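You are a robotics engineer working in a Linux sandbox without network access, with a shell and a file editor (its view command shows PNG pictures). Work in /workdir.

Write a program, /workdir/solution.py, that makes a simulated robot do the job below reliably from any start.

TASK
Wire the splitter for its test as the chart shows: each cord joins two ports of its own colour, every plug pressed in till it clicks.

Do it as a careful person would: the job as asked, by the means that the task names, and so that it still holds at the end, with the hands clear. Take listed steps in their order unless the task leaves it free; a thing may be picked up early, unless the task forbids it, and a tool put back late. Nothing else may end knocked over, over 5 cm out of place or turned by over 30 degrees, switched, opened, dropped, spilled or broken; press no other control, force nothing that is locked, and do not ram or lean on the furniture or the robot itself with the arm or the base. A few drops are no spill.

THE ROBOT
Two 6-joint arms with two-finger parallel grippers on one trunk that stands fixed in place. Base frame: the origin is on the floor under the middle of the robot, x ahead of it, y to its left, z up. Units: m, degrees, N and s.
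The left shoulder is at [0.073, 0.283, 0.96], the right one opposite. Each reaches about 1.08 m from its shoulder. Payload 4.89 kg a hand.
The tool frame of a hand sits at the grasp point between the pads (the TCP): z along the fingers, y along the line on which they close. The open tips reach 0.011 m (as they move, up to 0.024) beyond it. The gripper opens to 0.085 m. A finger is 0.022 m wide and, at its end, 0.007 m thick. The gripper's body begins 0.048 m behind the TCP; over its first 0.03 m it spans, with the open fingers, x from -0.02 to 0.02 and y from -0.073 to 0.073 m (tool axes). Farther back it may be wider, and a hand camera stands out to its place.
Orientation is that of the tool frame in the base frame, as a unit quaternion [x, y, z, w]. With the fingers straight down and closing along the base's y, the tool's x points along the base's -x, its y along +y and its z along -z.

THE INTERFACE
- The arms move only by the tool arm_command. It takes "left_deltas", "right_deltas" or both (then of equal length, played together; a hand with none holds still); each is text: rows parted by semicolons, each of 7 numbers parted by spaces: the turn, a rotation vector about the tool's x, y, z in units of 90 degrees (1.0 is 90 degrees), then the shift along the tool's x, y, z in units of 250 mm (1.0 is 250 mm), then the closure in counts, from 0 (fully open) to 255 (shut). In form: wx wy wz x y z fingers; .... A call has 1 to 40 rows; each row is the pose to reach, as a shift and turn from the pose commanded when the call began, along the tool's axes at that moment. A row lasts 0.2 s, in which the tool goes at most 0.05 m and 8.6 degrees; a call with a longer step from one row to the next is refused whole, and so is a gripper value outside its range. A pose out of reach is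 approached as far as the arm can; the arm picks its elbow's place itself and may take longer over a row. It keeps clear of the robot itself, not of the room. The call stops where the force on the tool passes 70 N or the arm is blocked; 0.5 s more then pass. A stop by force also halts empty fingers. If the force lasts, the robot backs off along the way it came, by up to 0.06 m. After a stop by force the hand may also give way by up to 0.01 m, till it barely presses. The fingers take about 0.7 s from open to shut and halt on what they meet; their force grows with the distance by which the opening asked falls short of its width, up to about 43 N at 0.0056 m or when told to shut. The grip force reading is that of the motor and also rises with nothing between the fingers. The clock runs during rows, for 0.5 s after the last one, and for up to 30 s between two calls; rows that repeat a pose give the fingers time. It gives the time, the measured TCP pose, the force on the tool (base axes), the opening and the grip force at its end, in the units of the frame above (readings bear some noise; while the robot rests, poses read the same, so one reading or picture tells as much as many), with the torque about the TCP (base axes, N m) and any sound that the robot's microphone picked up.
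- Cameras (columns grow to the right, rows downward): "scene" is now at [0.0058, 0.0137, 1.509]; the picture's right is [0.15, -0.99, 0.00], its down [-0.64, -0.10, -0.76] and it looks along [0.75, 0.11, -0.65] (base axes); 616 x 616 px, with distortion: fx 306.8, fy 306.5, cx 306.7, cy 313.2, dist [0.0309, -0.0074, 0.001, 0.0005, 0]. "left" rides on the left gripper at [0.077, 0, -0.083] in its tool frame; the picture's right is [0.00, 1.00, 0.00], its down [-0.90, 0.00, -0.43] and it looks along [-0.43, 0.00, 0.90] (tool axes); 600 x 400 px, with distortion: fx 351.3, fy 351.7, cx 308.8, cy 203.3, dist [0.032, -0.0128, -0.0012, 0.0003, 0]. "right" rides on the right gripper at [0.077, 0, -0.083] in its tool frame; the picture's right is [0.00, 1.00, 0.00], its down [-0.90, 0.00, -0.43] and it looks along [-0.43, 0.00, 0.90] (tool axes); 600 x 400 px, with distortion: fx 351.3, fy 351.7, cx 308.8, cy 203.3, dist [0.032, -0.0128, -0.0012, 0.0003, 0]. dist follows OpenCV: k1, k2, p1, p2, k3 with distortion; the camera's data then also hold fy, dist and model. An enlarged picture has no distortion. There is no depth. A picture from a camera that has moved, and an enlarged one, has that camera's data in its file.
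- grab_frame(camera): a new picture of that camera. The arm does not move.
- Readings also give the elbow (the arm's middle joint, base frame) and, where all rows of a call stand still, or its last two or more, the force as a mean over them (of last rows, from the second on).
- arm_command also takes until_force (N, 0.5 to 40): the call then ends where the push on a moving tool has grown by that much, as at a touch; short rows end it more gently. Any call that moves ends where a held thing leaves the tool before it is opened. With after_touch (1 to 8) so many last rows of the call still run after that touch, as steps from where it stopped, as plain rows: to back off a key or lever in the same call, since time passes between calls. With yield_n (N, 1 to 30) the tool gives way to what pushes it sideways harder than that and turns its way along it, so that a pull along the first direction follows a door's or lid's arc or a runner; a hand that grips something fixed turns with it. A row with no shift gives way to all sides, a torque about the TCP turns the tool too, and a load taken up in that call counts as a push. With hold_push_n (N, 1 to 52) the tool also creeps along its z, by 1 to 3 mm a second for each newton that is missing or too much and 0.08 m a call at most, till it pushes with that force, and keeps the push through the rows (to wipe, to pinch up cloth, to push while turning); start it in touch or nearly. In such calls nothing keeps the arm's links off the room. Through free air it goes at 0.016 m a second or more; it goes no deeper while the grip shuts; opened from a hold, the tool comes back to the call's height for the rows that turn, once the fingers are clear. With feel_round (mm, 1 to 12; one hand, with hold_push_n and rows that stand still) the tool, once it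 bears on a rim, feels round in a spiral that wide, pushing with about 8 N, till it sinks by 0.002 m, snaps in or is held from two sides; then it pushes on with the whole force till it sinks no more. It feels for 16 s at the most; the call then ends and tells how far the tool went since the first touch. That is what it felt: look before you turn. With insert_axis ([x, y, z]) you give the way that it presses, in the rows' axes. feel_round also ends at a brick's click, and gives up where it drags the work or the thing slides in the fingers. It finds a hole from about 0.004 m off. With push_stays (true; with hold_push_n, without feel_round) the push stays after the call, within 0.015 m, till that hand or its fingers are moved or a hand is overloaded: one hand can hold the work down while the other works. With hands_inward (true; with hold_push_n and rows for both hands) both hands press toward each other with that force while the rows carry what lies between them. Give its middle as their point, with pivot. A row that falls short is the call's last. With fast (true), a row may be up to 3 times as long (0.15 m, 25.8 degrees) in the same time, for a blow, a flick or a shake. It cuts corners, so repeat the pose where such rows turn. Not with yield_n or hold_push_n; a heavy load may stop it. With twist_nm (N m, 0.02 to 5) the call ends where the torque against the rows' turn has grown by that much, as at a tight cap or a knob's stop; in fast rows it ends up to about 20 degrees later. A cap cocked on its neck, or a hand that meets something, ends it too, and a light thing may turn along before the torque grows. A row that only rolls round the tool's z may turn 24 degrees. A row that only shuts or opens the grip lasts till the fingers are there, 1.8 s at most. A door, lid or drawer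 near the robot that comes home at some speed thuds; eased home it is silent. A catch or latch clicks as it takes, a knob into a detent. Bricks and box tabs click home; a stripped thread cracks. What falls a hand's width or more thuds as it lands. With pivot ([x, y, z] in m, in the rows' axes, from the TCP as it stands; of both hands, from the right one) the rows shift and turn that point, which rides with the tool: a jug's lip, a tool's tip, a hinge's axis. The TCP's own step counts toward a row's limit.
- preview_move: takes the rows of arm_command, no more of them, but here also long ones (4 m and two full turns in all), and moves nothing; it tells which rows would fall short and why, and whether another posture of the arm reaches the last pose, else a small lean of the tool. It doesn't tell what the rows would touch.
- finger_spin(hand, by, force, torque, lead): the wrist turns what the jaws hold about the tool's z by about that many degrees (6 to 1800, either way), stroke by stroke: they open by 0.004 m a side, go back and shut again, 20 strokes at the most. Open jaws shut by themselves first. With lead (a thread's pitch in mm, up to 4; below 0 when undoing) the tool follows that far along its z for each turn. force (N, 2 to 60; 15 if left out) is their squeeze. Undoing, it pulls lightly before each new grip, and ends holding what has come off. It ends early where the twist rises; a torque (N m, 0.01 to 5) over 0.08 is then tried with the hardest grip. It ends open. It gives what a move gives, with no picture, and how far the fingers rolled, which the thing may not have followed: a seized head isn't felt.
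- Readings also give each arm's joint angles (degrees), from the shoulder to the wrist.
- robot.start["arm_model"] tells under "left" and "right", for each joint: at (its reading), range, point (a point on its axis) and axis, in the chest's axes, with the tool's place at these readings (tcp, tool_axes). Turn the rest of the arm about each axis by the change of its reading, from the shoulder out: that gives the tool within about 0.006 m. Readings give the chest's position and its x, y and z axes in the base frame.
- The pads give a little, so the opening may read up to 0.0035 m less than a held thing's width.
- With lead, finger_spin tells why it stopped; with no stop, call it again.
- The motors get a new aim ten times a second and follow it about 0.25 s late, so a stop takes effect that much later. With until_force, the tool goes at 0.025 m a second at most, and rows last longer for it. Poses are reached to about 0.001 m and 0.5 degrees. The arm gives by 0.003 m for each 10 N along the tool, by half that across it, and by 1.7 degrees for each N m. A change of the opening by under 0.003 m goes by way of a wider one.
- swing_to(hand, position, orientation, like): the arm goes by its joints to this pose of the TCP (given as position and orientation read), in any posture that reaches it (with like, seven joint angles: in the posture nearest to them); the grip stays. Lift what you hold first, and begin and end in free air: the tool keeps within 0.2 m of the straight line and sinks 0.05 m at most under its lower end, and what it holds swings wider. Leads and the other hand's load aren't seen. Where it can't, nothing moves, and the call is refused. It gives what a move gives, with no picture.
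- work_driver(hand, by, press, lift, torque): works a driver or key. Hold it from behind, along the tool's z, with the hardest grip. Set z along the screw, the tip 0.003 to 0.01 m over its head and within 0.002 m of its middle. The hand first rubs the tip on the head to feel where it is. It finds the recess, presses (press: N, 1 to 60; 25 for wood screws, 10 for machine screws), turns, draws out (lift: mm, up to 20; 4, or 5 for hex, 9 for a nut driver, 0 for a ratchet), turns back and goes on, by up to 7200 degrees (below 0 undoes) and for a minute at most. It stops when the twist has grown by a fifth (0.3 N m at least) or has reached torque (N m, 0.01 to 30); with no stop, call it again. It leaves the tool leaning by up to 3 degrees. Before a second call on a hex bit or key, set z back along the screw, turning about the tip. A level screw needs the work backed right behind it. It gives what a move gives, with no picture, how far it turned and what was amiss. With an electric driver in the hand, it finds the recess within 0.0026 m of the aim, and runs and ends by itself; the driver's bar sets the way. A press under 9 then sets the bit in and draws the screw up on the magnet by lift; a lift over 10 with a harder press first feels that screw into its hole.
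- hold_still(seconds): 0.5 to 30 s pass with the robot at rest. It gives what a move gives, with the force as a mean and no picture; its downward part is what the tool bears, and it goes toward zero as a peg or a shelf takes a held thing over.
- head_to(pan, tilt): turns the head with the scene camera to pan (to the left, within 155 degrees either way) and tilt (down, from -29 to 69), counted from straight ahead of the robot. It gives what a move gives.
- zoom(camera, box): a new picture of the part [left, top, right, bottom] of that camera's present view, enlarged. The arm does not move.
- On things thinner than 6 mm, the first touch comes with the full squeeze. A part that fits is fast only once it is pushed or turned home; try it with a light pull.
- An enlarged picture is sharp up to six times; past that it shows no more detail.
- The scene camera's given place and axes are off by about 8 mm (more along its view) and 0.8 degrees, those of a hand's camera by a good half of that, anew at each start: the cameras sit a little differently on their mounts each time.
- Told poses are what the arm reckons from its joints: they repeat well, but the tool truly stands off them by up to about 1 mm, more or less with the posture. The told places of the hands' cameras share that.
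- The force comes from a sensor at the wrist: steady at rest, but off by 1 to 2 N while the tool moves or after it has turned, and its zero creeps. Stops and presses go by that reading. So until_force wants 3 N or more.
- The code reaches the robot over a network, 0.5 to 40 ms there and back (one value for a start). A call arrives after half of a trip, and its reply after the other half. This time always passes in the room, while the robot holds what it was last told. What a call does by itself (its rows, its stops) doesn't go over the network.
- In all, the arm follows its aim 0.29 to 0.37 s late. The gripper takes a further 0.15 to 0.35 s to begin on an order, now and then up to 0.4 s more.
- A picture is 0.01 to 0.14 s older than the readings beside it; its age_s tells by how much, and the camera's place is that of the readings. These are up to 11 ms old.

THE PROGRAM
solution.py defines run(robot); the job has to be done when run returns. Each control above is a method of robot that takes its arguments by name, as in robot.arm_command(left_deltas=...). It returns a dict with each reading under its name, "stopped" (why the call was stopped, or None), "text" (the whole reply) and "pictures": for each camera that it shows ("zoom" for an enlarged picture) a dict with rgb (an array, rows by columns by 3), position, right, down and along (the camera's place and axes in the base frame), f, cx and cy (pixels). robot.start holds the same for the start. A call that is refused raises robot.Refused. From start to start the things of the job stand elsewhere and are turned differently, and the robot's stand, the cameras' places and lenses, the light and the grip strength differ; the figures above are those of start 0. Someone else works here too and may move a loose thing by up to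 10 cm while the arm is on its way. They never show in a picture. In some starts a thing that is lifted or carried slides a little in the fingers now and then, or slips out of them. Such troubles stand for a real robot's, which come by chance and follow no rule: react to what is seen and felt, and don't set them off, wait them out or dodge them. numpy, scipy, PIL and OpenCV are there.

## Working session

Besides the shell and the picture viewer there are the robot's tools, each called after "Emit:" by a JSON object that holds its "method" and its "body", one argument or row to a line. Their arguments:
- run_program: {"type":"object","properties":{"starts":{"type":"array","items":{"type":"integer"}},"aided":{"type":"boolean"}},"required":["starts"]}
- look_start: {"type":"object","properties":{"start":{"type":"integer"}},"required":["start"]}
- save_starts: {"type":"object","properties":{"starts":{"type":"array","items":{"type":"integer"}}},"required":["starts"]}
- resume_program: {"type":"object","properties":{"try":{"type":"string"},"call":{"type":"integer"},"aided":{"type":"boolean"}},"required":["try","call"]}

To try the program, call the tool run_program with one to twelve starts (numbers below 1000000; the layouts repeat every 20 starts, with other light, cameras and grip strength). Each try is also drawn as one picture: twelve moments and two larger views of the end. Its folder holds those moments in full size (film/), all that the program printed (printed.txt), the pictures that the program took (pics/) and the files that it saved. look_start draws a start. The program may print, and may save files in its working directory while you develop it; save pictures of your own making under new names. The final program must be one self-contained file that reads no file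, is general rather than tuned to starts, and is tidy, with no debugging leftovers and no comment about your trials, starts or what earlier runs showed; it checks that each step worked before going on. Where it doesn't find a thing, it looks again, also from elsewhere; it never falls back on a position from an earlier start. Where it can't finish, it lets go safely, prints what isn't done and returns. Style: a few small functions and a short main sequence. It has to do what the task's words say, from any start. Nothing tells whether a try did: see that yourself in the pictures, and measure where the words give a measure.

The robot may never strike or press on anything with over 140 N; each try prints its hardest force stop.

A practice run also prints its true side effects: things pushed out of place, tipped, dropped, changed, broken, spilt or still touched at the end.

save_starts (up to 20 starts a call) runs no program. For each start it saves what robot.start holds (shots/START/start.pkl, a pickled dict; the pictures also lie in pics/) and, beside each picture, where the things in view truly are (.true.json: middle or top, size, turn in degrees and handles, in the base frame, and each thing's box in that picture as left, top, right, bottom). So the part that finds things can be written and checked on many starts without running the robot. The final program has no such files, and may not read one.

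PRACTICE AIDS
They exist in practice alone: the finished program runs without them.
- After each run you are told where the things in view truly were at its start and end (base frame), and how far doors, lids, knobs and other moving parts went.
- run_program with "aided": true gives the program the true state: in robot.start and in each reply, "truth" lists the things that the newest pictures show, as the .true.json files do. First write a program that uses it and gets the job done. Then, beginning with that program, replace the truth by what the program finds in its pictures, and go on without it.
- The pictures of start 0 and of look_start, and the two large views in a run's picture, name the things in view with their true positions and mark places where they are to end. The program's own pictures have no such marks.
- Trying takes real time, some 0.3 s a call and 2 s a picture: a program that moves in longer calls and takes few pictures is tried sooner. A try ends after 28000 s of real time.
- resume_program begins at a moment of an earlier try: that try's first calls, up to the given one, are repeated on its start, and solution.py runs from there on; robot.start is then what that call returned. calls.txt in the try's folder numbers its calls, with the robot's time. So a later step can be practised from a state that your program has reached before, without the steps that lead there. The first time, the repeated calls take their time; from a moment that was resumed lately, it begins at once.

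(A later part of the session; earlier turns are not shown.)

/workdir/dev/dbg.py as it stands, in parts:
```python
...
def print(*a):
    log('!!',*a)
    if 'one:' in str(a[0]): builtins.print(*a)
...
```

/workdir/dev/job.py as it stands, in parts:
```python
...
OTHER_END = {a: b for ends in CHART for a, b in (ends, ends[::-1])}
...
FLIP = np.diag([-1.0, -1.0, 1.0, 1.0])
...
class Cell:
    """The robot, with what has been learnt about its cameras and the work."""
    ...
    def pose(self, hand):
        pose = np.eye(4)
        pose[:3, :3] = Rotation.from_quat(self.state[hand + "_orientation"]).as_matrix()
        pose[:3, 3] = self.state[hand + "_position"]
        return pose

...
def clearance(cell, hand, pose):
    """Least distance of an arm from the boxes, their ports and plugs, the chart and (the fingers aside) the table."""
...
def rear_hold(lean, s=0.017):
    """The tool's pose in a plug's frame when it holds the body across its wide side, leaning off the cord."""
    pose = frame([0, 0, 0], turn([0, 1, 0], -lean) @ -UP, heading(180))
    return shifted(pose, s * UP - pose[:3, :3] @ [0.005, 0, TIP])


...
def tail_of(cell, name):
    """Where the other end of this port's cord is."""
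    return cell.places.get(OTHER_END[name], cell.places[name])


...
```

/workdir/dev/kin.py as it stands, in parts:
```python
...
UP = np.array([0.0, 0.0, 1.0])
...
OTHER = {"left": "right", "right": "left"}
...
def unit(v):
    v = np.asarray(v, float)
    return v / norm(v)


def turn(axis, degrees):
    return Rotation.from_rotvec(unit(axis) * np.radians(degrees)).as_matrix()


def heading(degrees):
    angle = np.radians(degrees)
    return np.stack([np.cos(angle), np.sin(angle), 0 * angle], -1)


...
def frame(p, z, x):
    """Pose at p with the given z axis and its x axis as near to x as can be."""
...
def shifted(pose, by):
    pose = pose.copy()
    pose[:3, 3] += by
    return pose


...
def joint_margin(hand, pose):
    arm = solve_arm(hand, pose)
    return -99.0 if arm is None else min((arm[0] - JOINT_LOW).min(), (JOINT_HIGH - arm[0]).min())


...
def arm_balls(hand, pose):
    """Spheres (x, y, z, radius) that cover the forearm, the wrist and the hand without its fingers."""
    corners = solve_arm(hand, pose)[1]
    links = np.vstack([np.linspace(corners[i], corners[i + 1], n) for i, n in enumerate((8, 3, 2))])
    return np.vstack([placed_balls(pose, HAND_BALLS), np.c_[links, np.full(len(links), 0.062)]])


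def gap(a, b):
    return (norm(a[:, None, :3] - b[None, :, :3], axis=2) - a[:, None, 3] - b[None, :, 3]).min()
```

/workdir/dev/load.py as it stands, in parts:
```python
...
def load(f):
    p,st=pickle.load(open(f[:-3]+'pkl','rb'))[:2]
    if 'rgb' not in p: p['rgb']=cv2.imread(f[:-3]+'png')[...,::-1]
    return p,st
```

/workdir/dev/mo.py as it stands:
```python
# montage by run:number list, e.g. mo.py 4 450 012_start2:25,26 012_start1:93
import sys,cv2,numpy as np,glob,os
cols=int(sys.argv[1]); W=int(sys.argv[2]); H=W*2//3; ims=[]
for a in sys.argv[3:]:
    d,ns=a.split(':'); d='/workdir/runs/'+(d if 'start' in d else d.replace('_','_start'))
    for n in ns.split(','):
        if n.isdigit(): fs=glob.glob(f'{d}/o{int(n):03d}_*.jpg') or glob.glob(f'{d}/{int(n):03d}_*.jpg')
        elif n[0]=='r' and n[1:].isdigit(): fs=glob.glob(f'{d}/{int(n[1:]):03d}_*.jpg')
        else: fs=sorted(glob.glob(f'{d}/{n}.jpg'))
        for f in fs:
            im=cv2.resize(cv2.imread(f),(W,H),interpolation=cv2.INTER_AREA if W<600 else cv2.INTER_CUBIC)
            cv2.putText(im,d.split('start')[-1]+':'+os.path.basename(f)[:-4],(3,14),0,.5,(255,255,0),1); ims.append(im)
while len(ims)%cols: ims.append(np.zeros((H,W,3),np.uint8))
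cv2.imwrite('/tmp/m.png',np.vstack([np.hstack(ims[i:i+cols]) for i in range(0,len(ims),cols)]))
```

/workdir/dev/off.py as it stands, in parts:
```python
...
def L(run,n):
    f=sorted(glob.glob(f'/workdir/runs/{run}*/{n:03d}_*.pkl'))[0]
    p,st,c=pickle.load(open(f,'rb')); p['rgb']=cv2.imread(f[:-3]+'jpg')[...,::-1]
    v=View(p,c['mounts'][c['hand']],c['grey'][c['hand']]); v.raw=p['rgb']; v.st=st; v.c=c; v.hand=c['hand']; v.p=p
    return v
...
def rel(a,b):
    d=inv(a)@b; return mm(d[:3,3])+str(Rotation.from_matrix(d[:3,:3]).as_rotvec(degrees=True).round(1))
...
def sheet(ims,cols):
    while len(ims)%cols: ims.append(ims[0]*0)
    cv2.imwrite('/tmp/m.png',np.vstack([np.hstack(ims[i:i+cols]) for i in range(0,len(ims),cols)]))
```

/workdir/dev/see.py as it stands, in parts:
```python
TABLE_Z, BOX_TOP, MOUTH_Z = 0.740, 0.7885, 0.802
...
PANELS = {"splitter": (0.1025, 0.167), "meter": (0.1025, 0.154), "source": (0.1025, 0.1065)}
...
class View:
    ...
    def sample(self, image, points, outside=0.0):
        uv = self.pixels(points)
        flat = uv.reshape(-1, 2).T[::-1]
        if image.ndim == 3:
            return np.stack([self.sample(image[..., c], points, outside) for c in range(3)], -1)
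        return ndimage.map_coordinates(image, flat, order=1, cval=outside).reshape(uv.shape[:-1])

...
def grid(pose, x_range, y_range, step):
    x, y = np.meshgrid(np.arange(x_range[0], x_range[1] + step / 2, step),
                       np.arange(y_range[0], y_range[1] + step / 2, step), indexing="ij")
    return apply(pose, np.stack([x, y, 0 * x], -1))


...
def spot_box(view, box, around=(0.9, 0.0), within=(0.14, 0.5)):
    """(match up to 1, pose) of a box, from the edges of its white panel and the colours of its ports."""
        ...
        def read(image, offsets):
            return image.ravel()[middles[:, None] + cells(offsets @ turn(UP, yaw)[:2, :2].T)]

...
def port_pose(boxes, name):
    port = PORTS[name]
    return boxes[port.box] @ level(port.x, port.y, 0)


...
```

View /tmp/m.png

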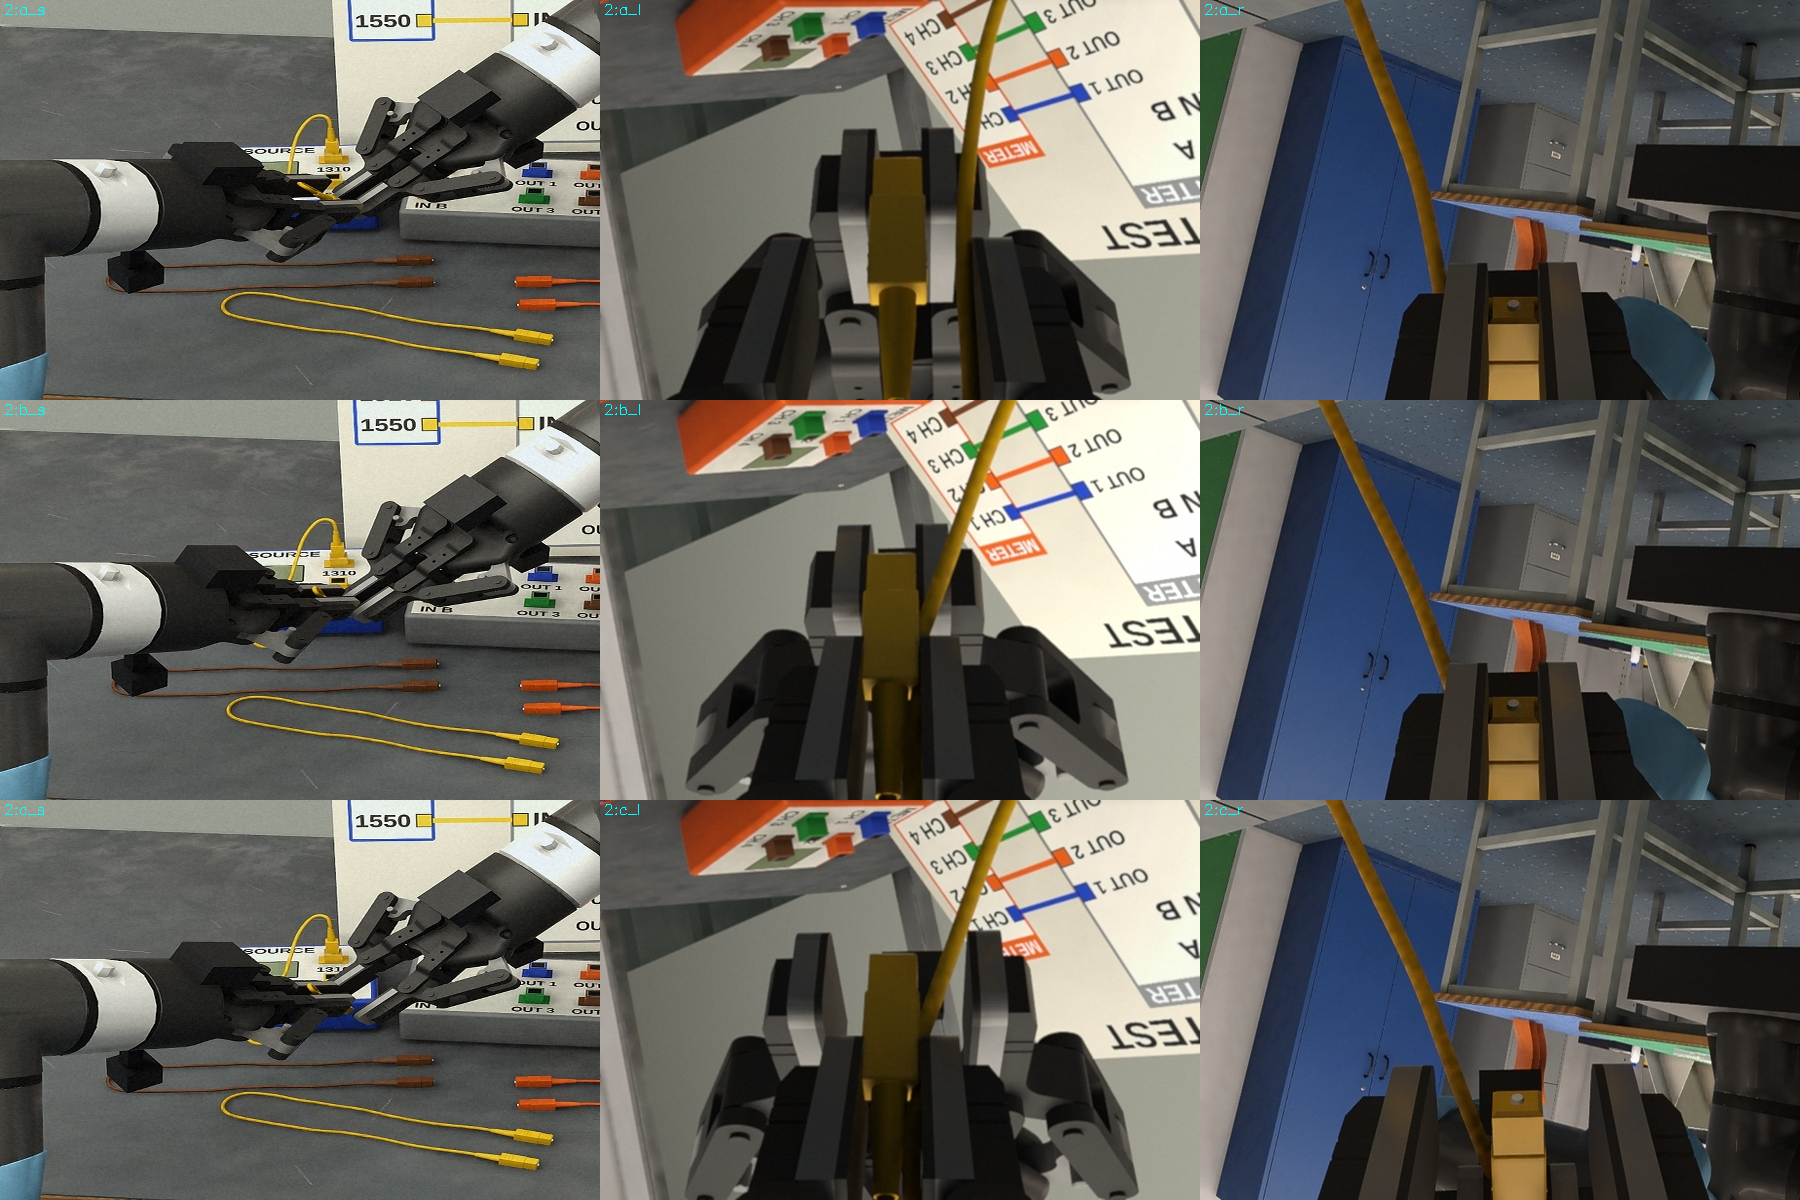

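```bash
cd /workdir
awk -F'[][ ]' '($2>=208 && $2<=375) || ($2>=633 && $2<=731)' runs/015_start1/log.txt | grep -v 'height_in_port' | cut -c1-200
```

```text
[208 372s]  height -1.8 CH 2
[208 372s] ===== OUT 2 real 476
[211 374s]  plugs 2 ['(664.7,33.0,745.0)-48']
[211 374s]  ours {'OUT 2': '(664.7,33.0,745.0)'}
[211 374s]  grasp left 0 -1.40 (652.6,46.4,766.5) z[ 0.  0. -1.]
[214 380s]   fit 071_OUT2_study_plug_l 0.99 (-0.4,0.0,-0.1) [ 1.  1. 98.] (651.9,44.8,747.1) z[ 0.66 -0.75  0.02] roll84
[217 386s]   fit 072_OUT2_study_plug_l 0.94 (-0.1,-0.1,-0.0) [  1.   1. 167.] (652.8,45.2,745.6) z[ 0.66 -0.75  0.03] roll-83
[217 386s]   clutter 0.000
[219 390s]   shut 10.0
[220 391s]  picked 0.01 (-0.1,0.0,21.2) z[-1.   -0.   -0.04]
[220 391s]  plan giver (720.1,-73.8,912.0) z[-0.48 -0.67 -0.57] plug (710.0,-88.0,900.0) z[-0.5  -0.29  0.82] x [0.5  0.68 0.54]
[224 400s]   fit 074_OUT2_measure_hold_r 0.67 (-2.1,0.6,1.6) [2. 5. 1.] (707.4,-89.1,900.4) z[-0.44 -0.25  0.86] 
[224 400s]  hold left 0.01 tool in plug (23.3,-0.8,1.0) z[-0.99  0.01 -0.12] (-12.7,9.1)
[227 405s]   shut 10.0
[233 420s]   fit 076_OUT2_measure_hold_r 0.58 (0.6,-0.9,-0.6) [-0. -7. -0.] (787.5,-21.4,899.5) z[-0.11 -0.    0.99] 
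[233 420s]  hold right 0.01 tool in plug (-3.5,0.6,41.4) z[ 0.4   0.   -0.92] (15.0,23.8)
[235 424s]  *box splitter 0.56 (-7.0,0.4) -0.5
[238 428s]   fit 078_OUT2_aim_r 0.89 (0.1,0.0,0.1) [-0. -0. -0.] (921.8,-20.5,825.1) z[-0.01  0.    1.  ] 
[238 428s]  *nomouth
[238 428s] !! OUT 2: the splitter isn't where it was
[240 430s]   shut 10.0
[245 445s]  laid (774.0,-12.0,743.0)
[249 451s] ===== OUT 2 real 599
[255 461s]  plugs 4 ['(810.9,20.5,745.0)84']
[255 461s]  ours {'OUT 2': '(810.9,20.5,745.0)'}
[255 461s]  grasp right -8 -0.87 (805.7,2.9,766.4) z[ 0.14 -0.01 -0.99]
[258 466s]   fit 085_OUT2_study_plug_r 0.23 (-0.1,0.1,0.1) [ 0.  0. -1.] (809.4,2.9,745.6) z[ 0.04  1.   -0.04] roll-1
[258 466s] !! OUT 2: the orange plug isn't where it was seen
[260 473s] ===== OUT 2 real 612
[269 482s]  plugs 6 ['(811.6,-6.5,745.0)96']
[269 482s]  ours {'OUT 2': '(811.6,-6.5,745.0)'}
[269 482s]  grasp right -8 -0.87 (810.1,-24.8,766.4) z[ 0.14  0.01 -0.99]
[272 488s]   fit 092_OUT2_study_plug_r 0.74 (0.2,0.2,0.1) [ 0. -0.  4.] (808.5,-20.8,745.6) z[-0.01  1.    0.01] roll6
[275 493s]   fit 093_OUT2_study_plug_r 0.86 (-0.1,-0.2,0.1) [-0.  0.  1.] (809.2,-20.3,744.8) z[-0.02  1.    0.03] roll8
[275 493s]   clutter 0.130
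[275 493s] !! OUT 2: a cord lies at the orange plug's nose
[277 500s] ===== OUT 2 real 633
[283 507s]  plugs 4 ['(810.9,22.0,745.0)84']
[283 507s]  ours {'OUT 2': '(810.9,22.0,745.0)'}
[283 507s]  grasp None
[283 507s]  *reloc
[292 531s]  *w2.0
[295 535s]    cmd ['right_deltas'] stopped in row 9 (right hand): the force on the tool changed by as much as was asked; the commanded pose now lies on the row's lin   
[297 542s]  laid (742.0,-20.0,743.0)
[297 542s] ===== OUT 2 real 669
[300 546s]  plugs 2 ['(747.5,-36.5,745.0)90']
[300 546s]  ours {'OUT 2': '(747.5,-36.5,745.0)'}
[300 546s]  grasp right 0 -1.40 (747.5,-54.5,766.5) z[ 0.  0. -1.]
[303 553s]   fit 102_OUT2_study_plug_r 0.78 (0.1,0.2,0.0) [ 0. -0.  1.] (745.7,-52.1,746.2) z[ 0.    1.   -0.03] roll2
[306 558s]   fit 103_OUT2_study_plug_r 0.74 (-0.1,-0.2,0.1) [-0.  0.  0.] (747.0,-51.0,744.8) z[ 0.    1.   -0.03] roll4
[306 558s]   clutter 0.000
[308 566s]   shut 8.3
[309 568s]  picked 0.0083 (0.2,0.0,21.5) z[-1.    0.    0.02]
[309 568s]  plan giver (718.1,-103.2,912.9) z[-0.37  0.71 -0.6 ] plug (710.0,-87.9,900.0) z[0.66 0.66 0.34] x [ 0.64 -0.27 -0.72]
[313 575s]   fit 105_OUT2_measure_hold_r 0.66 (0.4,-1.1,0.1) [ 2. -1.  3.] (710.7,-88.7,901.2) z[0.67 0.64 0.38] 
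[313 575s]  hold right 0.0083 tool in plug (-1.3,-20.3,0.4) z[ 0.04  1.   -0.02] (-11.0,11.0)
[316 580s]   shut 10.0
[322 592s]   fit 107_OUT2_measure_hold_r 0.60 (0.7,0.0,-0.2) [ 0. -2. -0.] (788.8,-19.4,899.6) z[-0.04 -0.    1.  ] 
[322 592s]  hold left 0.01 tool in plug (-7.3,0.3,40.8) z[ 0.47  0.   -0.88] (14.4,24.8)
[324 597s]  *box splitter 0.60 (-8.5,0.4) 1.0
[327 601s]   fit 109_OUT2_aim_l 0.82 (0.2,-0.2,0.2) [-0. -0. -0.] (922.1,-20.2,824.2) z[-0. -0.  1.] 
[327 601s]  *nomouth
[327 601s] !! OUT 2: the splitter isn't where it was
[329 603s]   shut 10.0
[334 614s]  laid (694.0,-4.0,743.0)
[338 621s] ===== OUT 2 real 787
[347 636s]  plugs 6 ['(702.9,5.5,745.0)84']
[347 636s]  ours {'OUT 2': '(702.9,5.5,745.0)'}
[347 636s]  grasp right 0 -1.40 (701.0,-12.4,766.5) z[ 0.  0. -1.]
[350 643s]   fit 118_OUT2_study_plug_r 0.37 (-0.1,0.6,0.9) [ 1.  0. 34.] (701.2,-10.9,745.8) z[0.12 0.99 0.01] roll34
[350 643s] !! OUT 2: the orange plug isn't where it was seen
[352 649s] ===== OUT 2 real 806
[361 659s]  plugs 6 ['(702.9,10.0,745.0)84']
[361 659s]  ours {'OUT 2': '(702.9,10.0,745.0)'}
[361 659s]  grasp None
[361 659s]  *reloc
[370 686s]  *w9.5
[375 698s]  laid (772.0,-10.0,743.0)
[375 698s] ===== CH 4 real 853
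[633 1133s]  height -0.8 1310
[633 1133s] ===== OUT 2 real 1389
[639 1139s]  plugs 4 ['(820.3,-10.6,745.0)-156']
[639 1139s]  ours {'OUT 2': '(820.3,-10.6,745.0)'}
[639 1139s]  grasp None
[639 1139s]  *reloc
[647 1158s]    cmd ['left_deltas'] stopped in row 15 (left hand): the force on the tool changed by as much as was asked; the commanded pose now lies on the row's lin   
[648 1163s]  *w2.7
[651 1168s]    cmd ['left_deltas'] stopped in row 9 (left hand): the force on the tool changed by as much as was asked; the commanded pose now lies on the row's line   
[653 1175s]  laid (772.0,40.0,743.0)
[653 1175s] ===== OUT 2 real 1450
[654 1175s]    cmd ['left_deltas', 'right_deltas']  HEARD pop 
[656 1178s]  plugs 2 ['(752.1,-0.8,745.0)66']
[656 1178s]  ours {'OUT 2': '(752.1,-0.8,745.0)'}
[656 1178s]  grasp right 0 -1.40 (744.8,-17.3,766.5) z[ 0.  0. -1.]
[659 1185s]   fit 218_OUT2_study_plug_r 0.71 (-0.1,-0.1,-0.1) [-1.  0. 21.] (745.4,-16.2,746.6) z[ 0.36  0.93 -0.  ] roll22
[661 1187s]    cmd ['right_deltas'] stopped in row 10 (right hand): the force on the tool changed by as much as was asked; the commanded pose now lies on the row's li   
[661 1190s] !! OUT 2: something is in the way of the right hand
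[666 1200s]  height -1.1 CH 2
[669 1203s]  height -1.5 CH 4
[672 1205s]  height -1.3 CH 1
[675 1207s]  height -1.6 CH 3
[680 1212s]  *box splitter 0.82 (-54.7,7.9) -29.0
[681 1212s]  height -0.6 OUT 4
[686 1221s]   box splitter 0.82 (0.9,0.4) -0.0
[687 1221s]  height None OUT 3
[690 1225s]  height -0.7 OUT 1
[693 1227s]  height -1.4 IN B
[696 1229s]  height -0.4 IN A
[699 1232s]  height -1.0 1550
[702 1234s]  height -1.1 1310
[702 1234s] ===== OUT 2 real 1506
[708 1241s]  plugs 4 ['(754.4,-4.3,745.0)54']
[708 1241s]  ours {'OUT 2': '(754.4,-4.3,745.0)'}
[708 1241s]  grasp None
[708 1241s]  *reloc
[716 1259s]    cmd ['left_deltas'] stopped in row 7 (left hand): the force on the tool changed by as much as was asked; the commanded pose now lies on the row's line   
[716 1261s] !! OUT 2: something is in the way of the left hand
[718 1267s] ===== OUT 2 real 1529
[724 1272s]  plugs 4 ['(752.1,-2.3,745.0)66']
[724 1272s]  ours {'OUT 2': '(752.1,-2.3,745.0)'}
[724 1272s]  grasp None
[724 1272s]  *reloc
[729 1284s] !! OUT 2: neither hand can get at the orange plug or its cord
[731 1292s] ===== OUT 2 real 1547
```

```bash
cd /workdir; python3 dev/mo.py 3 600 015_1:r77,r78,r108,r109,85,118,r210,r211,r216,r217,218,end; ls runs/015_start1 | grep -E '^2[01][0-9]_.*jpg' | tr '\n' ' '
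```

```text
200_INB_f_r.jpg 201_INB_height_in_port_r.jpg 202_INB_height_in_port_l.jpg 203_INB_height_in_port_l.jpg 204_INB_height_in_port_l.jpg 205_INB_f_l.jpg 206_INB_height_in_port_l.jpg 207_INB_height_in_port_l.jpg 208_INB_height_in_port_l.jpg 209_INB_height_in_port_l.jpg 210_OUT2_f_l.jpg 211_OUT2_f_r.jpg 212_OUT2_f_l.jpg 213_OUT2_f_r.jpg 214_OUT2_f_r.jpg 215_OUT2_f_r.jpg 216_OUT2_f_l.jpg 217_OUT2_f_r.jpg 218_OUT2_study_plug_r.jpg 219_OUT2_height_in_port_r.jpg 
```

View /tmp/m.png

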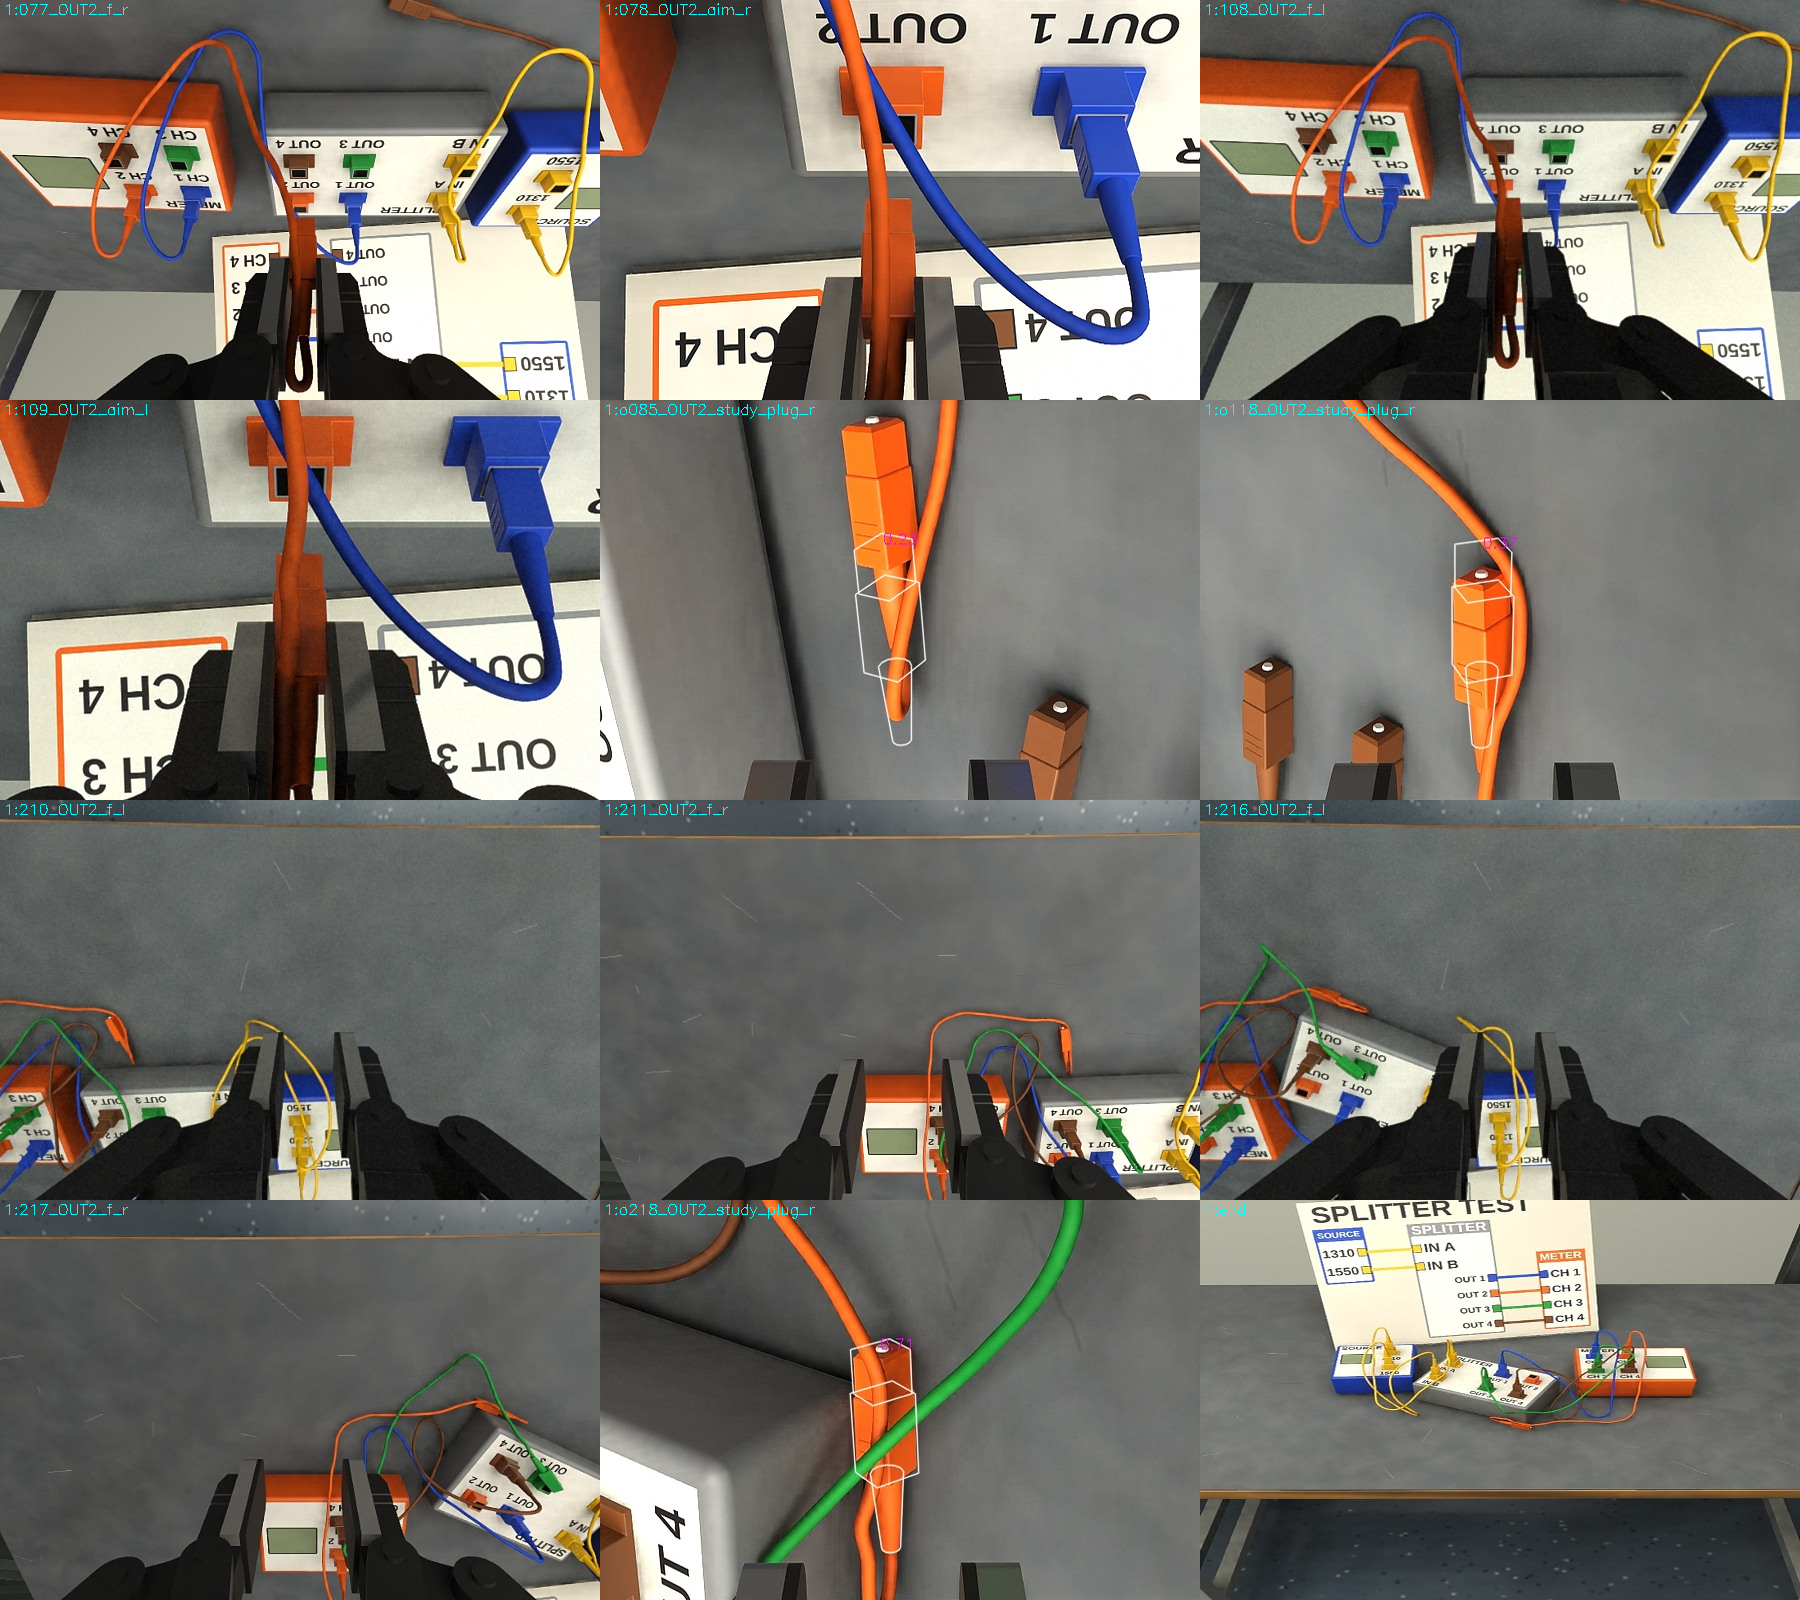

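```bash
cd /workdir; cat >> dev/off.py <<'E'
def fake(run,n,state=None):
    v=L(run,n); c=Cell.__new__(Cell)
    fs=sorted(glob.glob(f'/workdir/runs/{run}/state_*.pkl'),key=lambda f:int(f.split('_')[-1][:-4]))
    T={int(l.split()[0]):float(l.split()[1]) for l in open(f'/workdir/runs/{run}/calls.txt') if l[0].isdigit()}
    fs=[f for f in fs if T[int(f.split('_')[-1][:-4])]<=v.st['t']]
    c.__dict__.update(pickle.load(open(fs[-1],'rb'))); c.state=dict(v.st); c.boxes=v.c['boxes']; c.overview=[]
    return c
def put(c,hand,T):
    c.state[hand+'_position']=T[:3,3].copy(); c.state[hand+'_orientation']=Rotation.from_matrix(T[:3,:3]).as_quat()
E
cat > /tmp/t5.py <<'E'
exec(open('/workdir/dev/off.py').read())
cases=[('015_start0',66,'OUT 1'),('015_start0',88,'OUT 2'),('015_start0',179,'IN B'),('015_start1',28,'IN A'),('015_start1',72,'OUT 2'),('015_start1',163,'OUT 3'),('015_start1',185,'IN B'),('015_start3',72,'OUT 2'),('015_start2',42,'IN A'),('015_start3',116,'OUT 3')]
for run,n,name in cases[:6]:
    v=L(run,n); c=fake(run,n); giver=v.hand; taker=OTHER[giver]
    put(c,giver,shifted(c.pose(giver),0.09*UP))
    for way in (1,-1):
        held=frame([0,0,0.0215],np.array([way*1.,0,0]),np.array([0,0,1.]))
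        hold=rear_hold(30)
        y=np.clip((tail_of(c,name)[1]+port_pose(c.boxes,name)[1,3])/2,-.14,.14) if OTHER_END[name] in c.places else 0
        out=[]
        for spot in ([0.71,y,0.92],[0.70,y,1.0],[0.64,y,1.0]):
            spot=np.array(spot); res=[]
            hang=unit(3*(tail_of(c,name)-spot)-UP)
            for rise,az,roll in itertools.product((-60,-40,-20,0,20,40,55,70),range(0,360,15),range(0,360,15)):
                rear=np.cos(np.radians(rise))*heading(az)+np.sin(np.radians(rise))*UP
                plug=frame(spot,rear,turn(rear,roll)@UP)
                if plug[:3,0]@hang<0.2: continue
                taking=plug@hold
                if joint_margin(taker,taking)<6: continue
                for giving in (plug@f@inv(held) for f in (np.eye(4),FLIP)):
                    if joint_margin(giver,giving)>6 and gap(arm_balls(giver,giving),arm_balls(taker,taking))>0.012 and clearance(c,giver,giving)>.03 and clearance(c,taker,taking)>.03:
                        res.append((round(plug[:3,0]@hang,2),round(-plug[2,0],2),rise,az,giving[:3,2].round(2),taking[:3,2].round(2)))
            res.sort(key=lambda r:-min(r[0],r[1]))
            print(run,name,giver,way,spot.round(2),len(res),sum(r[0]>.45 and r[1]>.3 for r in res),res[:1])
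E
time python3 /tmp/t5.py | sed 's/np.float64//g;s/array//g'
```

```text
015_start0 OUT 1 left 1 [0.71 0.05 0.92] 0 0 []
015_start0 OUT 1 left 1 [0.7  0.05 1.  ] 5 0 [((0.44), (0.47), 20, 150, ([-0.28, -0.84,  0.47]), ([ 0.85,  0.01, -0.53]))]
015_start0 OUT 1 left 1 [0.64 0.05 1.  ] 64 20 [((0.62), (0.57), 55, 60, ([-0.41, -0.71,  0.57]), ([-0.04, -0.08, -1.  ]))]
015_start0 OUT 1 left -1 [0.71 0.05 0.92] 0 0 []
015_start0 OUT 1 left -1 [0.7  0.05 1.  ] 4 0 [((0.44), (0.47), 20, 150, ([-0.28, -0.84,  0.47]), ([ 0.85,  0.01, -0.53]))]
015_start0 OUT 1 left -1 [0.64 0.05 1.  ] 52 17 [((0.62), (0.57), 55, 60, ([-0.41, -0.71,  0.57]), ([-0.04, -0.08, -1.  ]))]
015_start0 OUT 2 left 1 [0.71 0.01 0.92] 0 0 []
015_start0 OUT 2 left 1 [0.7  0.01 1.  ] 0 0 []
015_start0 OUT 2 left 1 [0.64 0.01 1.  ] 43 10 [((0.57), (0.54), 40, 120, ([-0.39, -0.75,  0.54]), ([ 0.52, -0.2 , -0.83]))]
015_start0 OUT 2 left -1 [0.71 0.01 0.92] 0 0 []
015_start0 OUT 2 left -1 [0.7  0.01 1.  ] 0 0 []
015_start0 OUT 2 left -1 [0.64 0.01 1.  ] 40 8 [((0.57), (0.54), 40, 120, ([-0.39, -0.75,  0.54]), ([ 0.52, -0.2 , -0.83]))]
015_start0 IN B right 1 [0.71 0.14 0.92] 0 0 []
015_start0 IN B right 1 [0.7  0.14 1.  ] 0 0 []
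015_start0 IN B right 1 [0.64 0.14 1.  ] 0 0 []
015_start0 IN B right -1 [0.71 0.14 0.92] 0 0 []
015_start0 IN B right -1 [0.7  0.14 1.  ] 0 0 []
015_start0 IN B right -1 [0.64 0.14 1.  ] 0 0 []
015_start1 IN A right 1 [0.71 0.14 0.92] 0 0 []
015_start1 IN A right 1 [0.7  0.14 1.  ] 0 0 []
015_start1 IN A right 1 [0.64 0.14 1.  ] 0 0 []
015_start1 IN A right -1 [0.71 0.14 0.92] 0 0 []
015_start1 IN A right -1 [0.7  0.14 1.  ] 0 0 []
015_start1 IN A right -1 [0.64 0.14 1.  ] 0 0 []
015_start1 OUT 2 left 1 [ 0.71 -0.09  0.92] 0 0 []
015_start1 OUT 2 left 1 [ 0.7  -0.09  1.  ] 0 0 []
015_start1 OUT 2 left 1 [ 0.64 -0.09  1.  ] 0 0 []
015_start1 OUT 2 left -1 [ 0.71 -0.09  0.92] 0 0 []
015_start1 OUT 2 left -1 [ 0.7  -0.09  1.  ] 0 0 []
015_start1 OUT 2 left -1 [ 0.64 -0.09  1.  ] 0 0 []
015_start1 OUT 3 left 1 [ 0.71 -0.04  0.92] 0 0 []
015_start1 OUT 3 left 1 [ 0.7  -0.04  1.  ] 0 0 []
015_start1 OUT 3 left 1 [ 0.64 -0.04  1.  ] 10 3 [((0.51), (0.5), 55, 30, ([-0.36, -0.79,  0.5 ]), ([-0.25,  0.15, -0.96]))]
015_start1 OUT 3 left -1 [ 0.71 -0.04  0.92] 0 0 []
015_start1 OUT 3 left -1 [ 0.7  -0.04  1.  ] 0 0 []
015_start1 OUT 3 left -1 [ 0.64 -0.04  1.  ] 9 2 [((0.51), (0.5), 55, 30, ([-0.36, -0.79,  0.5 ]), ([-0.25,  0.15, -0.96]))]
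real	0m25.856s
user	0m25.878s
sys	0m0.092s
```

```bash
cd /workdir; cat > /tmp/t6.py <<'E'
exec(open('/workdir/dev/off.py').read())
ims=[]
for run,n,box in (('015_start1',77,'splitter'),('015_start1',108,'splitter'),('015_start1',24,'source'),('015_start1',205,'splitter')):
    v=L(run,n); B=v.c['boxes'][box]
    m,p=spot_box(v,box,B[:2,3],(.11,.11)); print(m,rel(B,p))
    pts=grid(shifted(B,(BOX_TOP-B[2,3])*UP),(-.08,.08),(-.11,.11),.0005)
    im=np.clip(v.sample(v.rgb,pts)*90,0,255).astype(np.uint8)[...,::-1].copy()
    h=np.array(PANELS[box])/2/.0005
    cv2.rectangle(im,(int(220-h[1]),int(160-h[0])),(int(220+h[1]),int(160+h[0])),(255,0,255),1)
    ims.append(im)
for n in (102,103):
    v=L('015_start0',n); ims.append(cv2.resize(v.raw[...,::-1].copy(),(441,321)))
sheet(ims,3)
E
python3 /tmp/t6.py; grep -n "10[0-5]_OUT2" runs/015_start0/log.txt | cut -c1-170;  grep -E "^\[(28|29|30|31|32|33)[0-9] " runs/015_start0/log.txt | grep -E "clutter|shut|HEARD|!!|cmd" | cut -c1-170
```

```text
0.56333655 (-7.0,0.4,-1.0)[ 0.   0.  -0.5]
0.59164673 (-8.0,0.3,0.0)[0.  0.  0.5]
0.21347502 (92.8,-24.3,0.0)[  0.    0.  -26.8]
0.72934186 (-1.9,1.1,0.0)[0. 0. 0.]
192:[327 588s]   fit 102_OUT2_study_plug_r 0.72 (-0.2,-0.1,-0.0) [-1.  0. -7.] (668.1,4.1,745.2) z[0.87 0.5  0.04] roll-9
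193:[330 594s]   fit 103_OUT2_study_plug_r 0.74 (0.1,-0.2,0.1) [-0. -0. -3.] (668.1,4.7,744.1) z[0.87 0.5  0.06] roll-18
198:[337 608s]   fit 105_OUT2_measure_hold_r 0.91 (-1.0,-0.0,4.7) [ 0.  4. -2.] (709.6,11.4,904.0) z[-0.05  0.27  0.96] 
[281 495s]   shut 9.9
[285 505s]    cmd ['left_deltas'] stopped in row 1 (right hand): the held thing left the tool; the commanded pose is now the measured one   
[285 505s] !! OUT 2: stopped in row 1 (right hand): the held thing left the tool; the commanded pose is now the measured one
[287 508s]   shut 9.7
[290 511s]    cmd ['right_deltas'] stopped in row 9 (right hand): the force on the tool changed by as much as was asked; the commanded pose now lies on the row's lin   
[299 532s] !! OUT 2: the orange plug isn't where it was seen
[330 594s]   clutter 0.000
[332 598s]   shut 9.2
```

View /tmp/m.png

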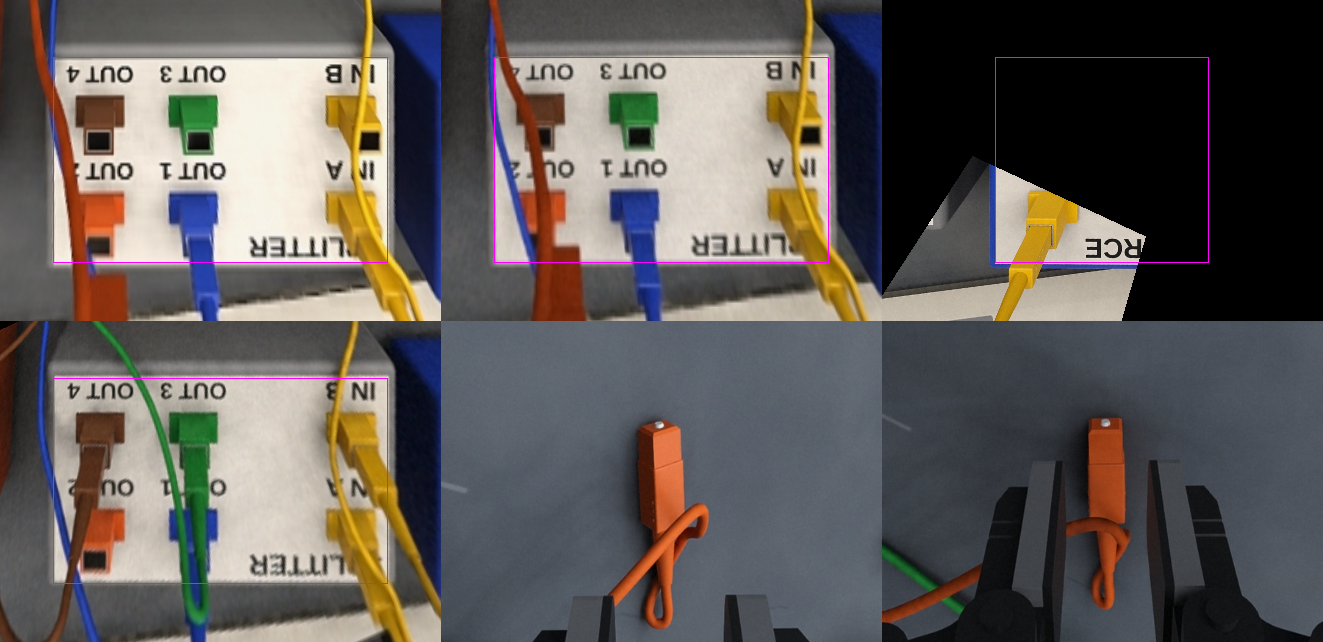

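```bash
cd /workdir; awk -F'[][ ]' '($2>=375 && $2<=434) || ($2>=614)' runs/015_start0/log.txt | grep -v 'fit .*height_in_port' | cut -c1-200;  grep -n nomouth -B3 runs/015_start1/log.txt | tail -4 | cut -c1-150; cat runs/015_start0/printed.txt | tail -5
```

```text
[376 689s]   shut 9.9
[382 701s]   fit 118_CH4_measure_hold_r 0.43 (0.7,-0.6,0.4) [-1. -3. -1.] (785.6,-54.1,901.1) z[-0.05  0.02  1.  ] 
[382 701s]  hold left 0.0099 tool in plug (-6.1,-0.3,40.6) z[ 0.46  0.03 -0.89] (14.2,24.3)
[384 705s]   box meter 0.98 (0.6,-1.0) -0.4
[387 710s]   fit 120_CH4_aim_l 0.50 (-0.8,0.6,-1.9) [ 0.  1. -0.] (869.4,-53.0,822.4) z[ 0.03 -0.01  1.  ] 
[387 710s]  *nomouth
[390 730s] !! CH 4: the left hand fell short of its goal
[392 732s]   shut 9.9
[397 742s]  laid (688.0,4.0,743.0)
[398 746s] ===== CH 4 real 903
[401 748s]  plugs 2 ['(691.6,16.0,745.0)96', '(719.5,139.0,745.0)-60']
[401 748s]  ours {'CH 4': '(691.6,16.0,745.0)', 'OUT 4': '(719.5,139.0,745.0)'}
[401 748s]  grasp right 0 -1.40 (693.5,-1.9,766.5) z[ 0.  0. -1.]
[404 756s]   fit 123_CH4_study_plug_r 0.95 (1.6,-1.0,0.6) [ -1.  -3. -32.] (694.0,4.2,745.6) z[-0.12  0.99 -0.  ] roll-33
[407 760s]   fit 124_CH4_study_plug_r 0.96 (0.0,-0.0,-0.3) [-0. -0. -0.] (694.2,2.5,745.1) z[-0.19  0.98  0.09] roll-33
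[407 760s]   clutter 0.000
[409 764s]   shut 8.4
[410 766s]  picked 0.0084 (0.3,-0.0,21.1) z[-1.   -0.   -0.09]
[410 766s]  plan giver (714.1,28.6,915.3) z[-0.19  0.67 -0.72] plug (710.0,42.5,900.0) z[0.38 0.66 0.64] x [ 0.91 -0.15 -0.38]
[414 774s]   fit 126_CH4_measure_hold_r 0.57 (-0.6,-1.1,-0.5) [-3.  0. -1.] (709.1,41.9,900.9) z[0.38 0.7  0.61] 
[414 774s]  hold right 0.0084 tool in plug (0.8,-20.0,1.6) z[-0.01  1.   -0.04] (-10.2,11.7)
[417 778s]   shut 9.9
[423 791s]   fit 128_CH4_measure_hold_r 0.44 (-0.5,-0.8,0.1) [-2. -0. -2.] (784.3,-55.2,901.3) z[-0.01  0.04  1.  ] 
[423 791s]  hold left 0.0099 tool in plug (-6.4,-0.5,40.5) z[ 0.49  0.05 -0.87] (14.2,25.1)
[425 795s]   box meter 0.97 (0.5,0.0) -0.2
[428 799s]   fit 130_CH4_aim_l 0.40 (-0.1,0.2,-0.2) [0. 0. 0.] (870.3,-53.5,824.4) z[ 0.01 -0.01  1.  ] 
[428 799s]  *nomouth
[430 801s]    cmd ['left_deltas'] stopped in row 3 (left hand): it sank and bears again, or is held from two sides; the commanded pose is now the measured one HEARD snap ['ce the first touch: [-0.0015
[434 810s]  height -1.8 CH 4
[434 810s] ===== OUT 4 real 986
[614 1131s]  height -1.5 IN B
[617 1137s]  height -0.9 CH 2
[620 1139s]  height -1.8 CH 4
[623 1141s]  height -1.3 CH 1
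[626 1143s]  height -1.9 CH 3
[631 1152s]  *box splitter 0.69 (-5.0,0.5) -0.4
[632 1152s]  height 0.0 OUT 2
[635 1157s]  height 1.8 OUT 4
[640 1162s]  *box splitter 0.53 (-0.5,-0.5) 1.5
[641 1162s]  height 2.2 OUT 1
[644 1169s]   shut 9.9
[647 1190s] !! OUT 1: the left hand fell short of its goal
[654 1202s]  *box splitter 0.77 (7.0,-0.4) 0.5
[655 1202s]  height -2.4 OUT 3
[658 1205s]  height -2.2 IN A
[661 1207s]  height -2.0 IN B
[664 1210s]  height -1.7 1550
[667 1212s]  height -1.3 1310
[669 1216s] !! Done: all twelve plugs are seated.
[669 1216s] real 1447
308-[544 1000s]  hold left 0.01 tool in plug (-8.3,0.4,41.7) z[ 0.52 -0.   -0.86] (15.5,26.8)
309-[546 1004s]   box source 0.91 (0.0,0.0) -0.3
310-[549 1008s]   fit 180_1550_aim_l 0.78 (-0.7,-0.1,-1.9) [-0.  1. -0.] (881.5,182.2,822.4) z[ 0.02 -0.    1.  ] 
311:[549 1008s]  *nomouth
Done: all twelve plugs are seated.
```

```bash
cd /workdir; python3 dev/mo.py 3 600 015_0:117,118,120,127,128,130 015_1:177,178,180
```

```text
(no output)
```

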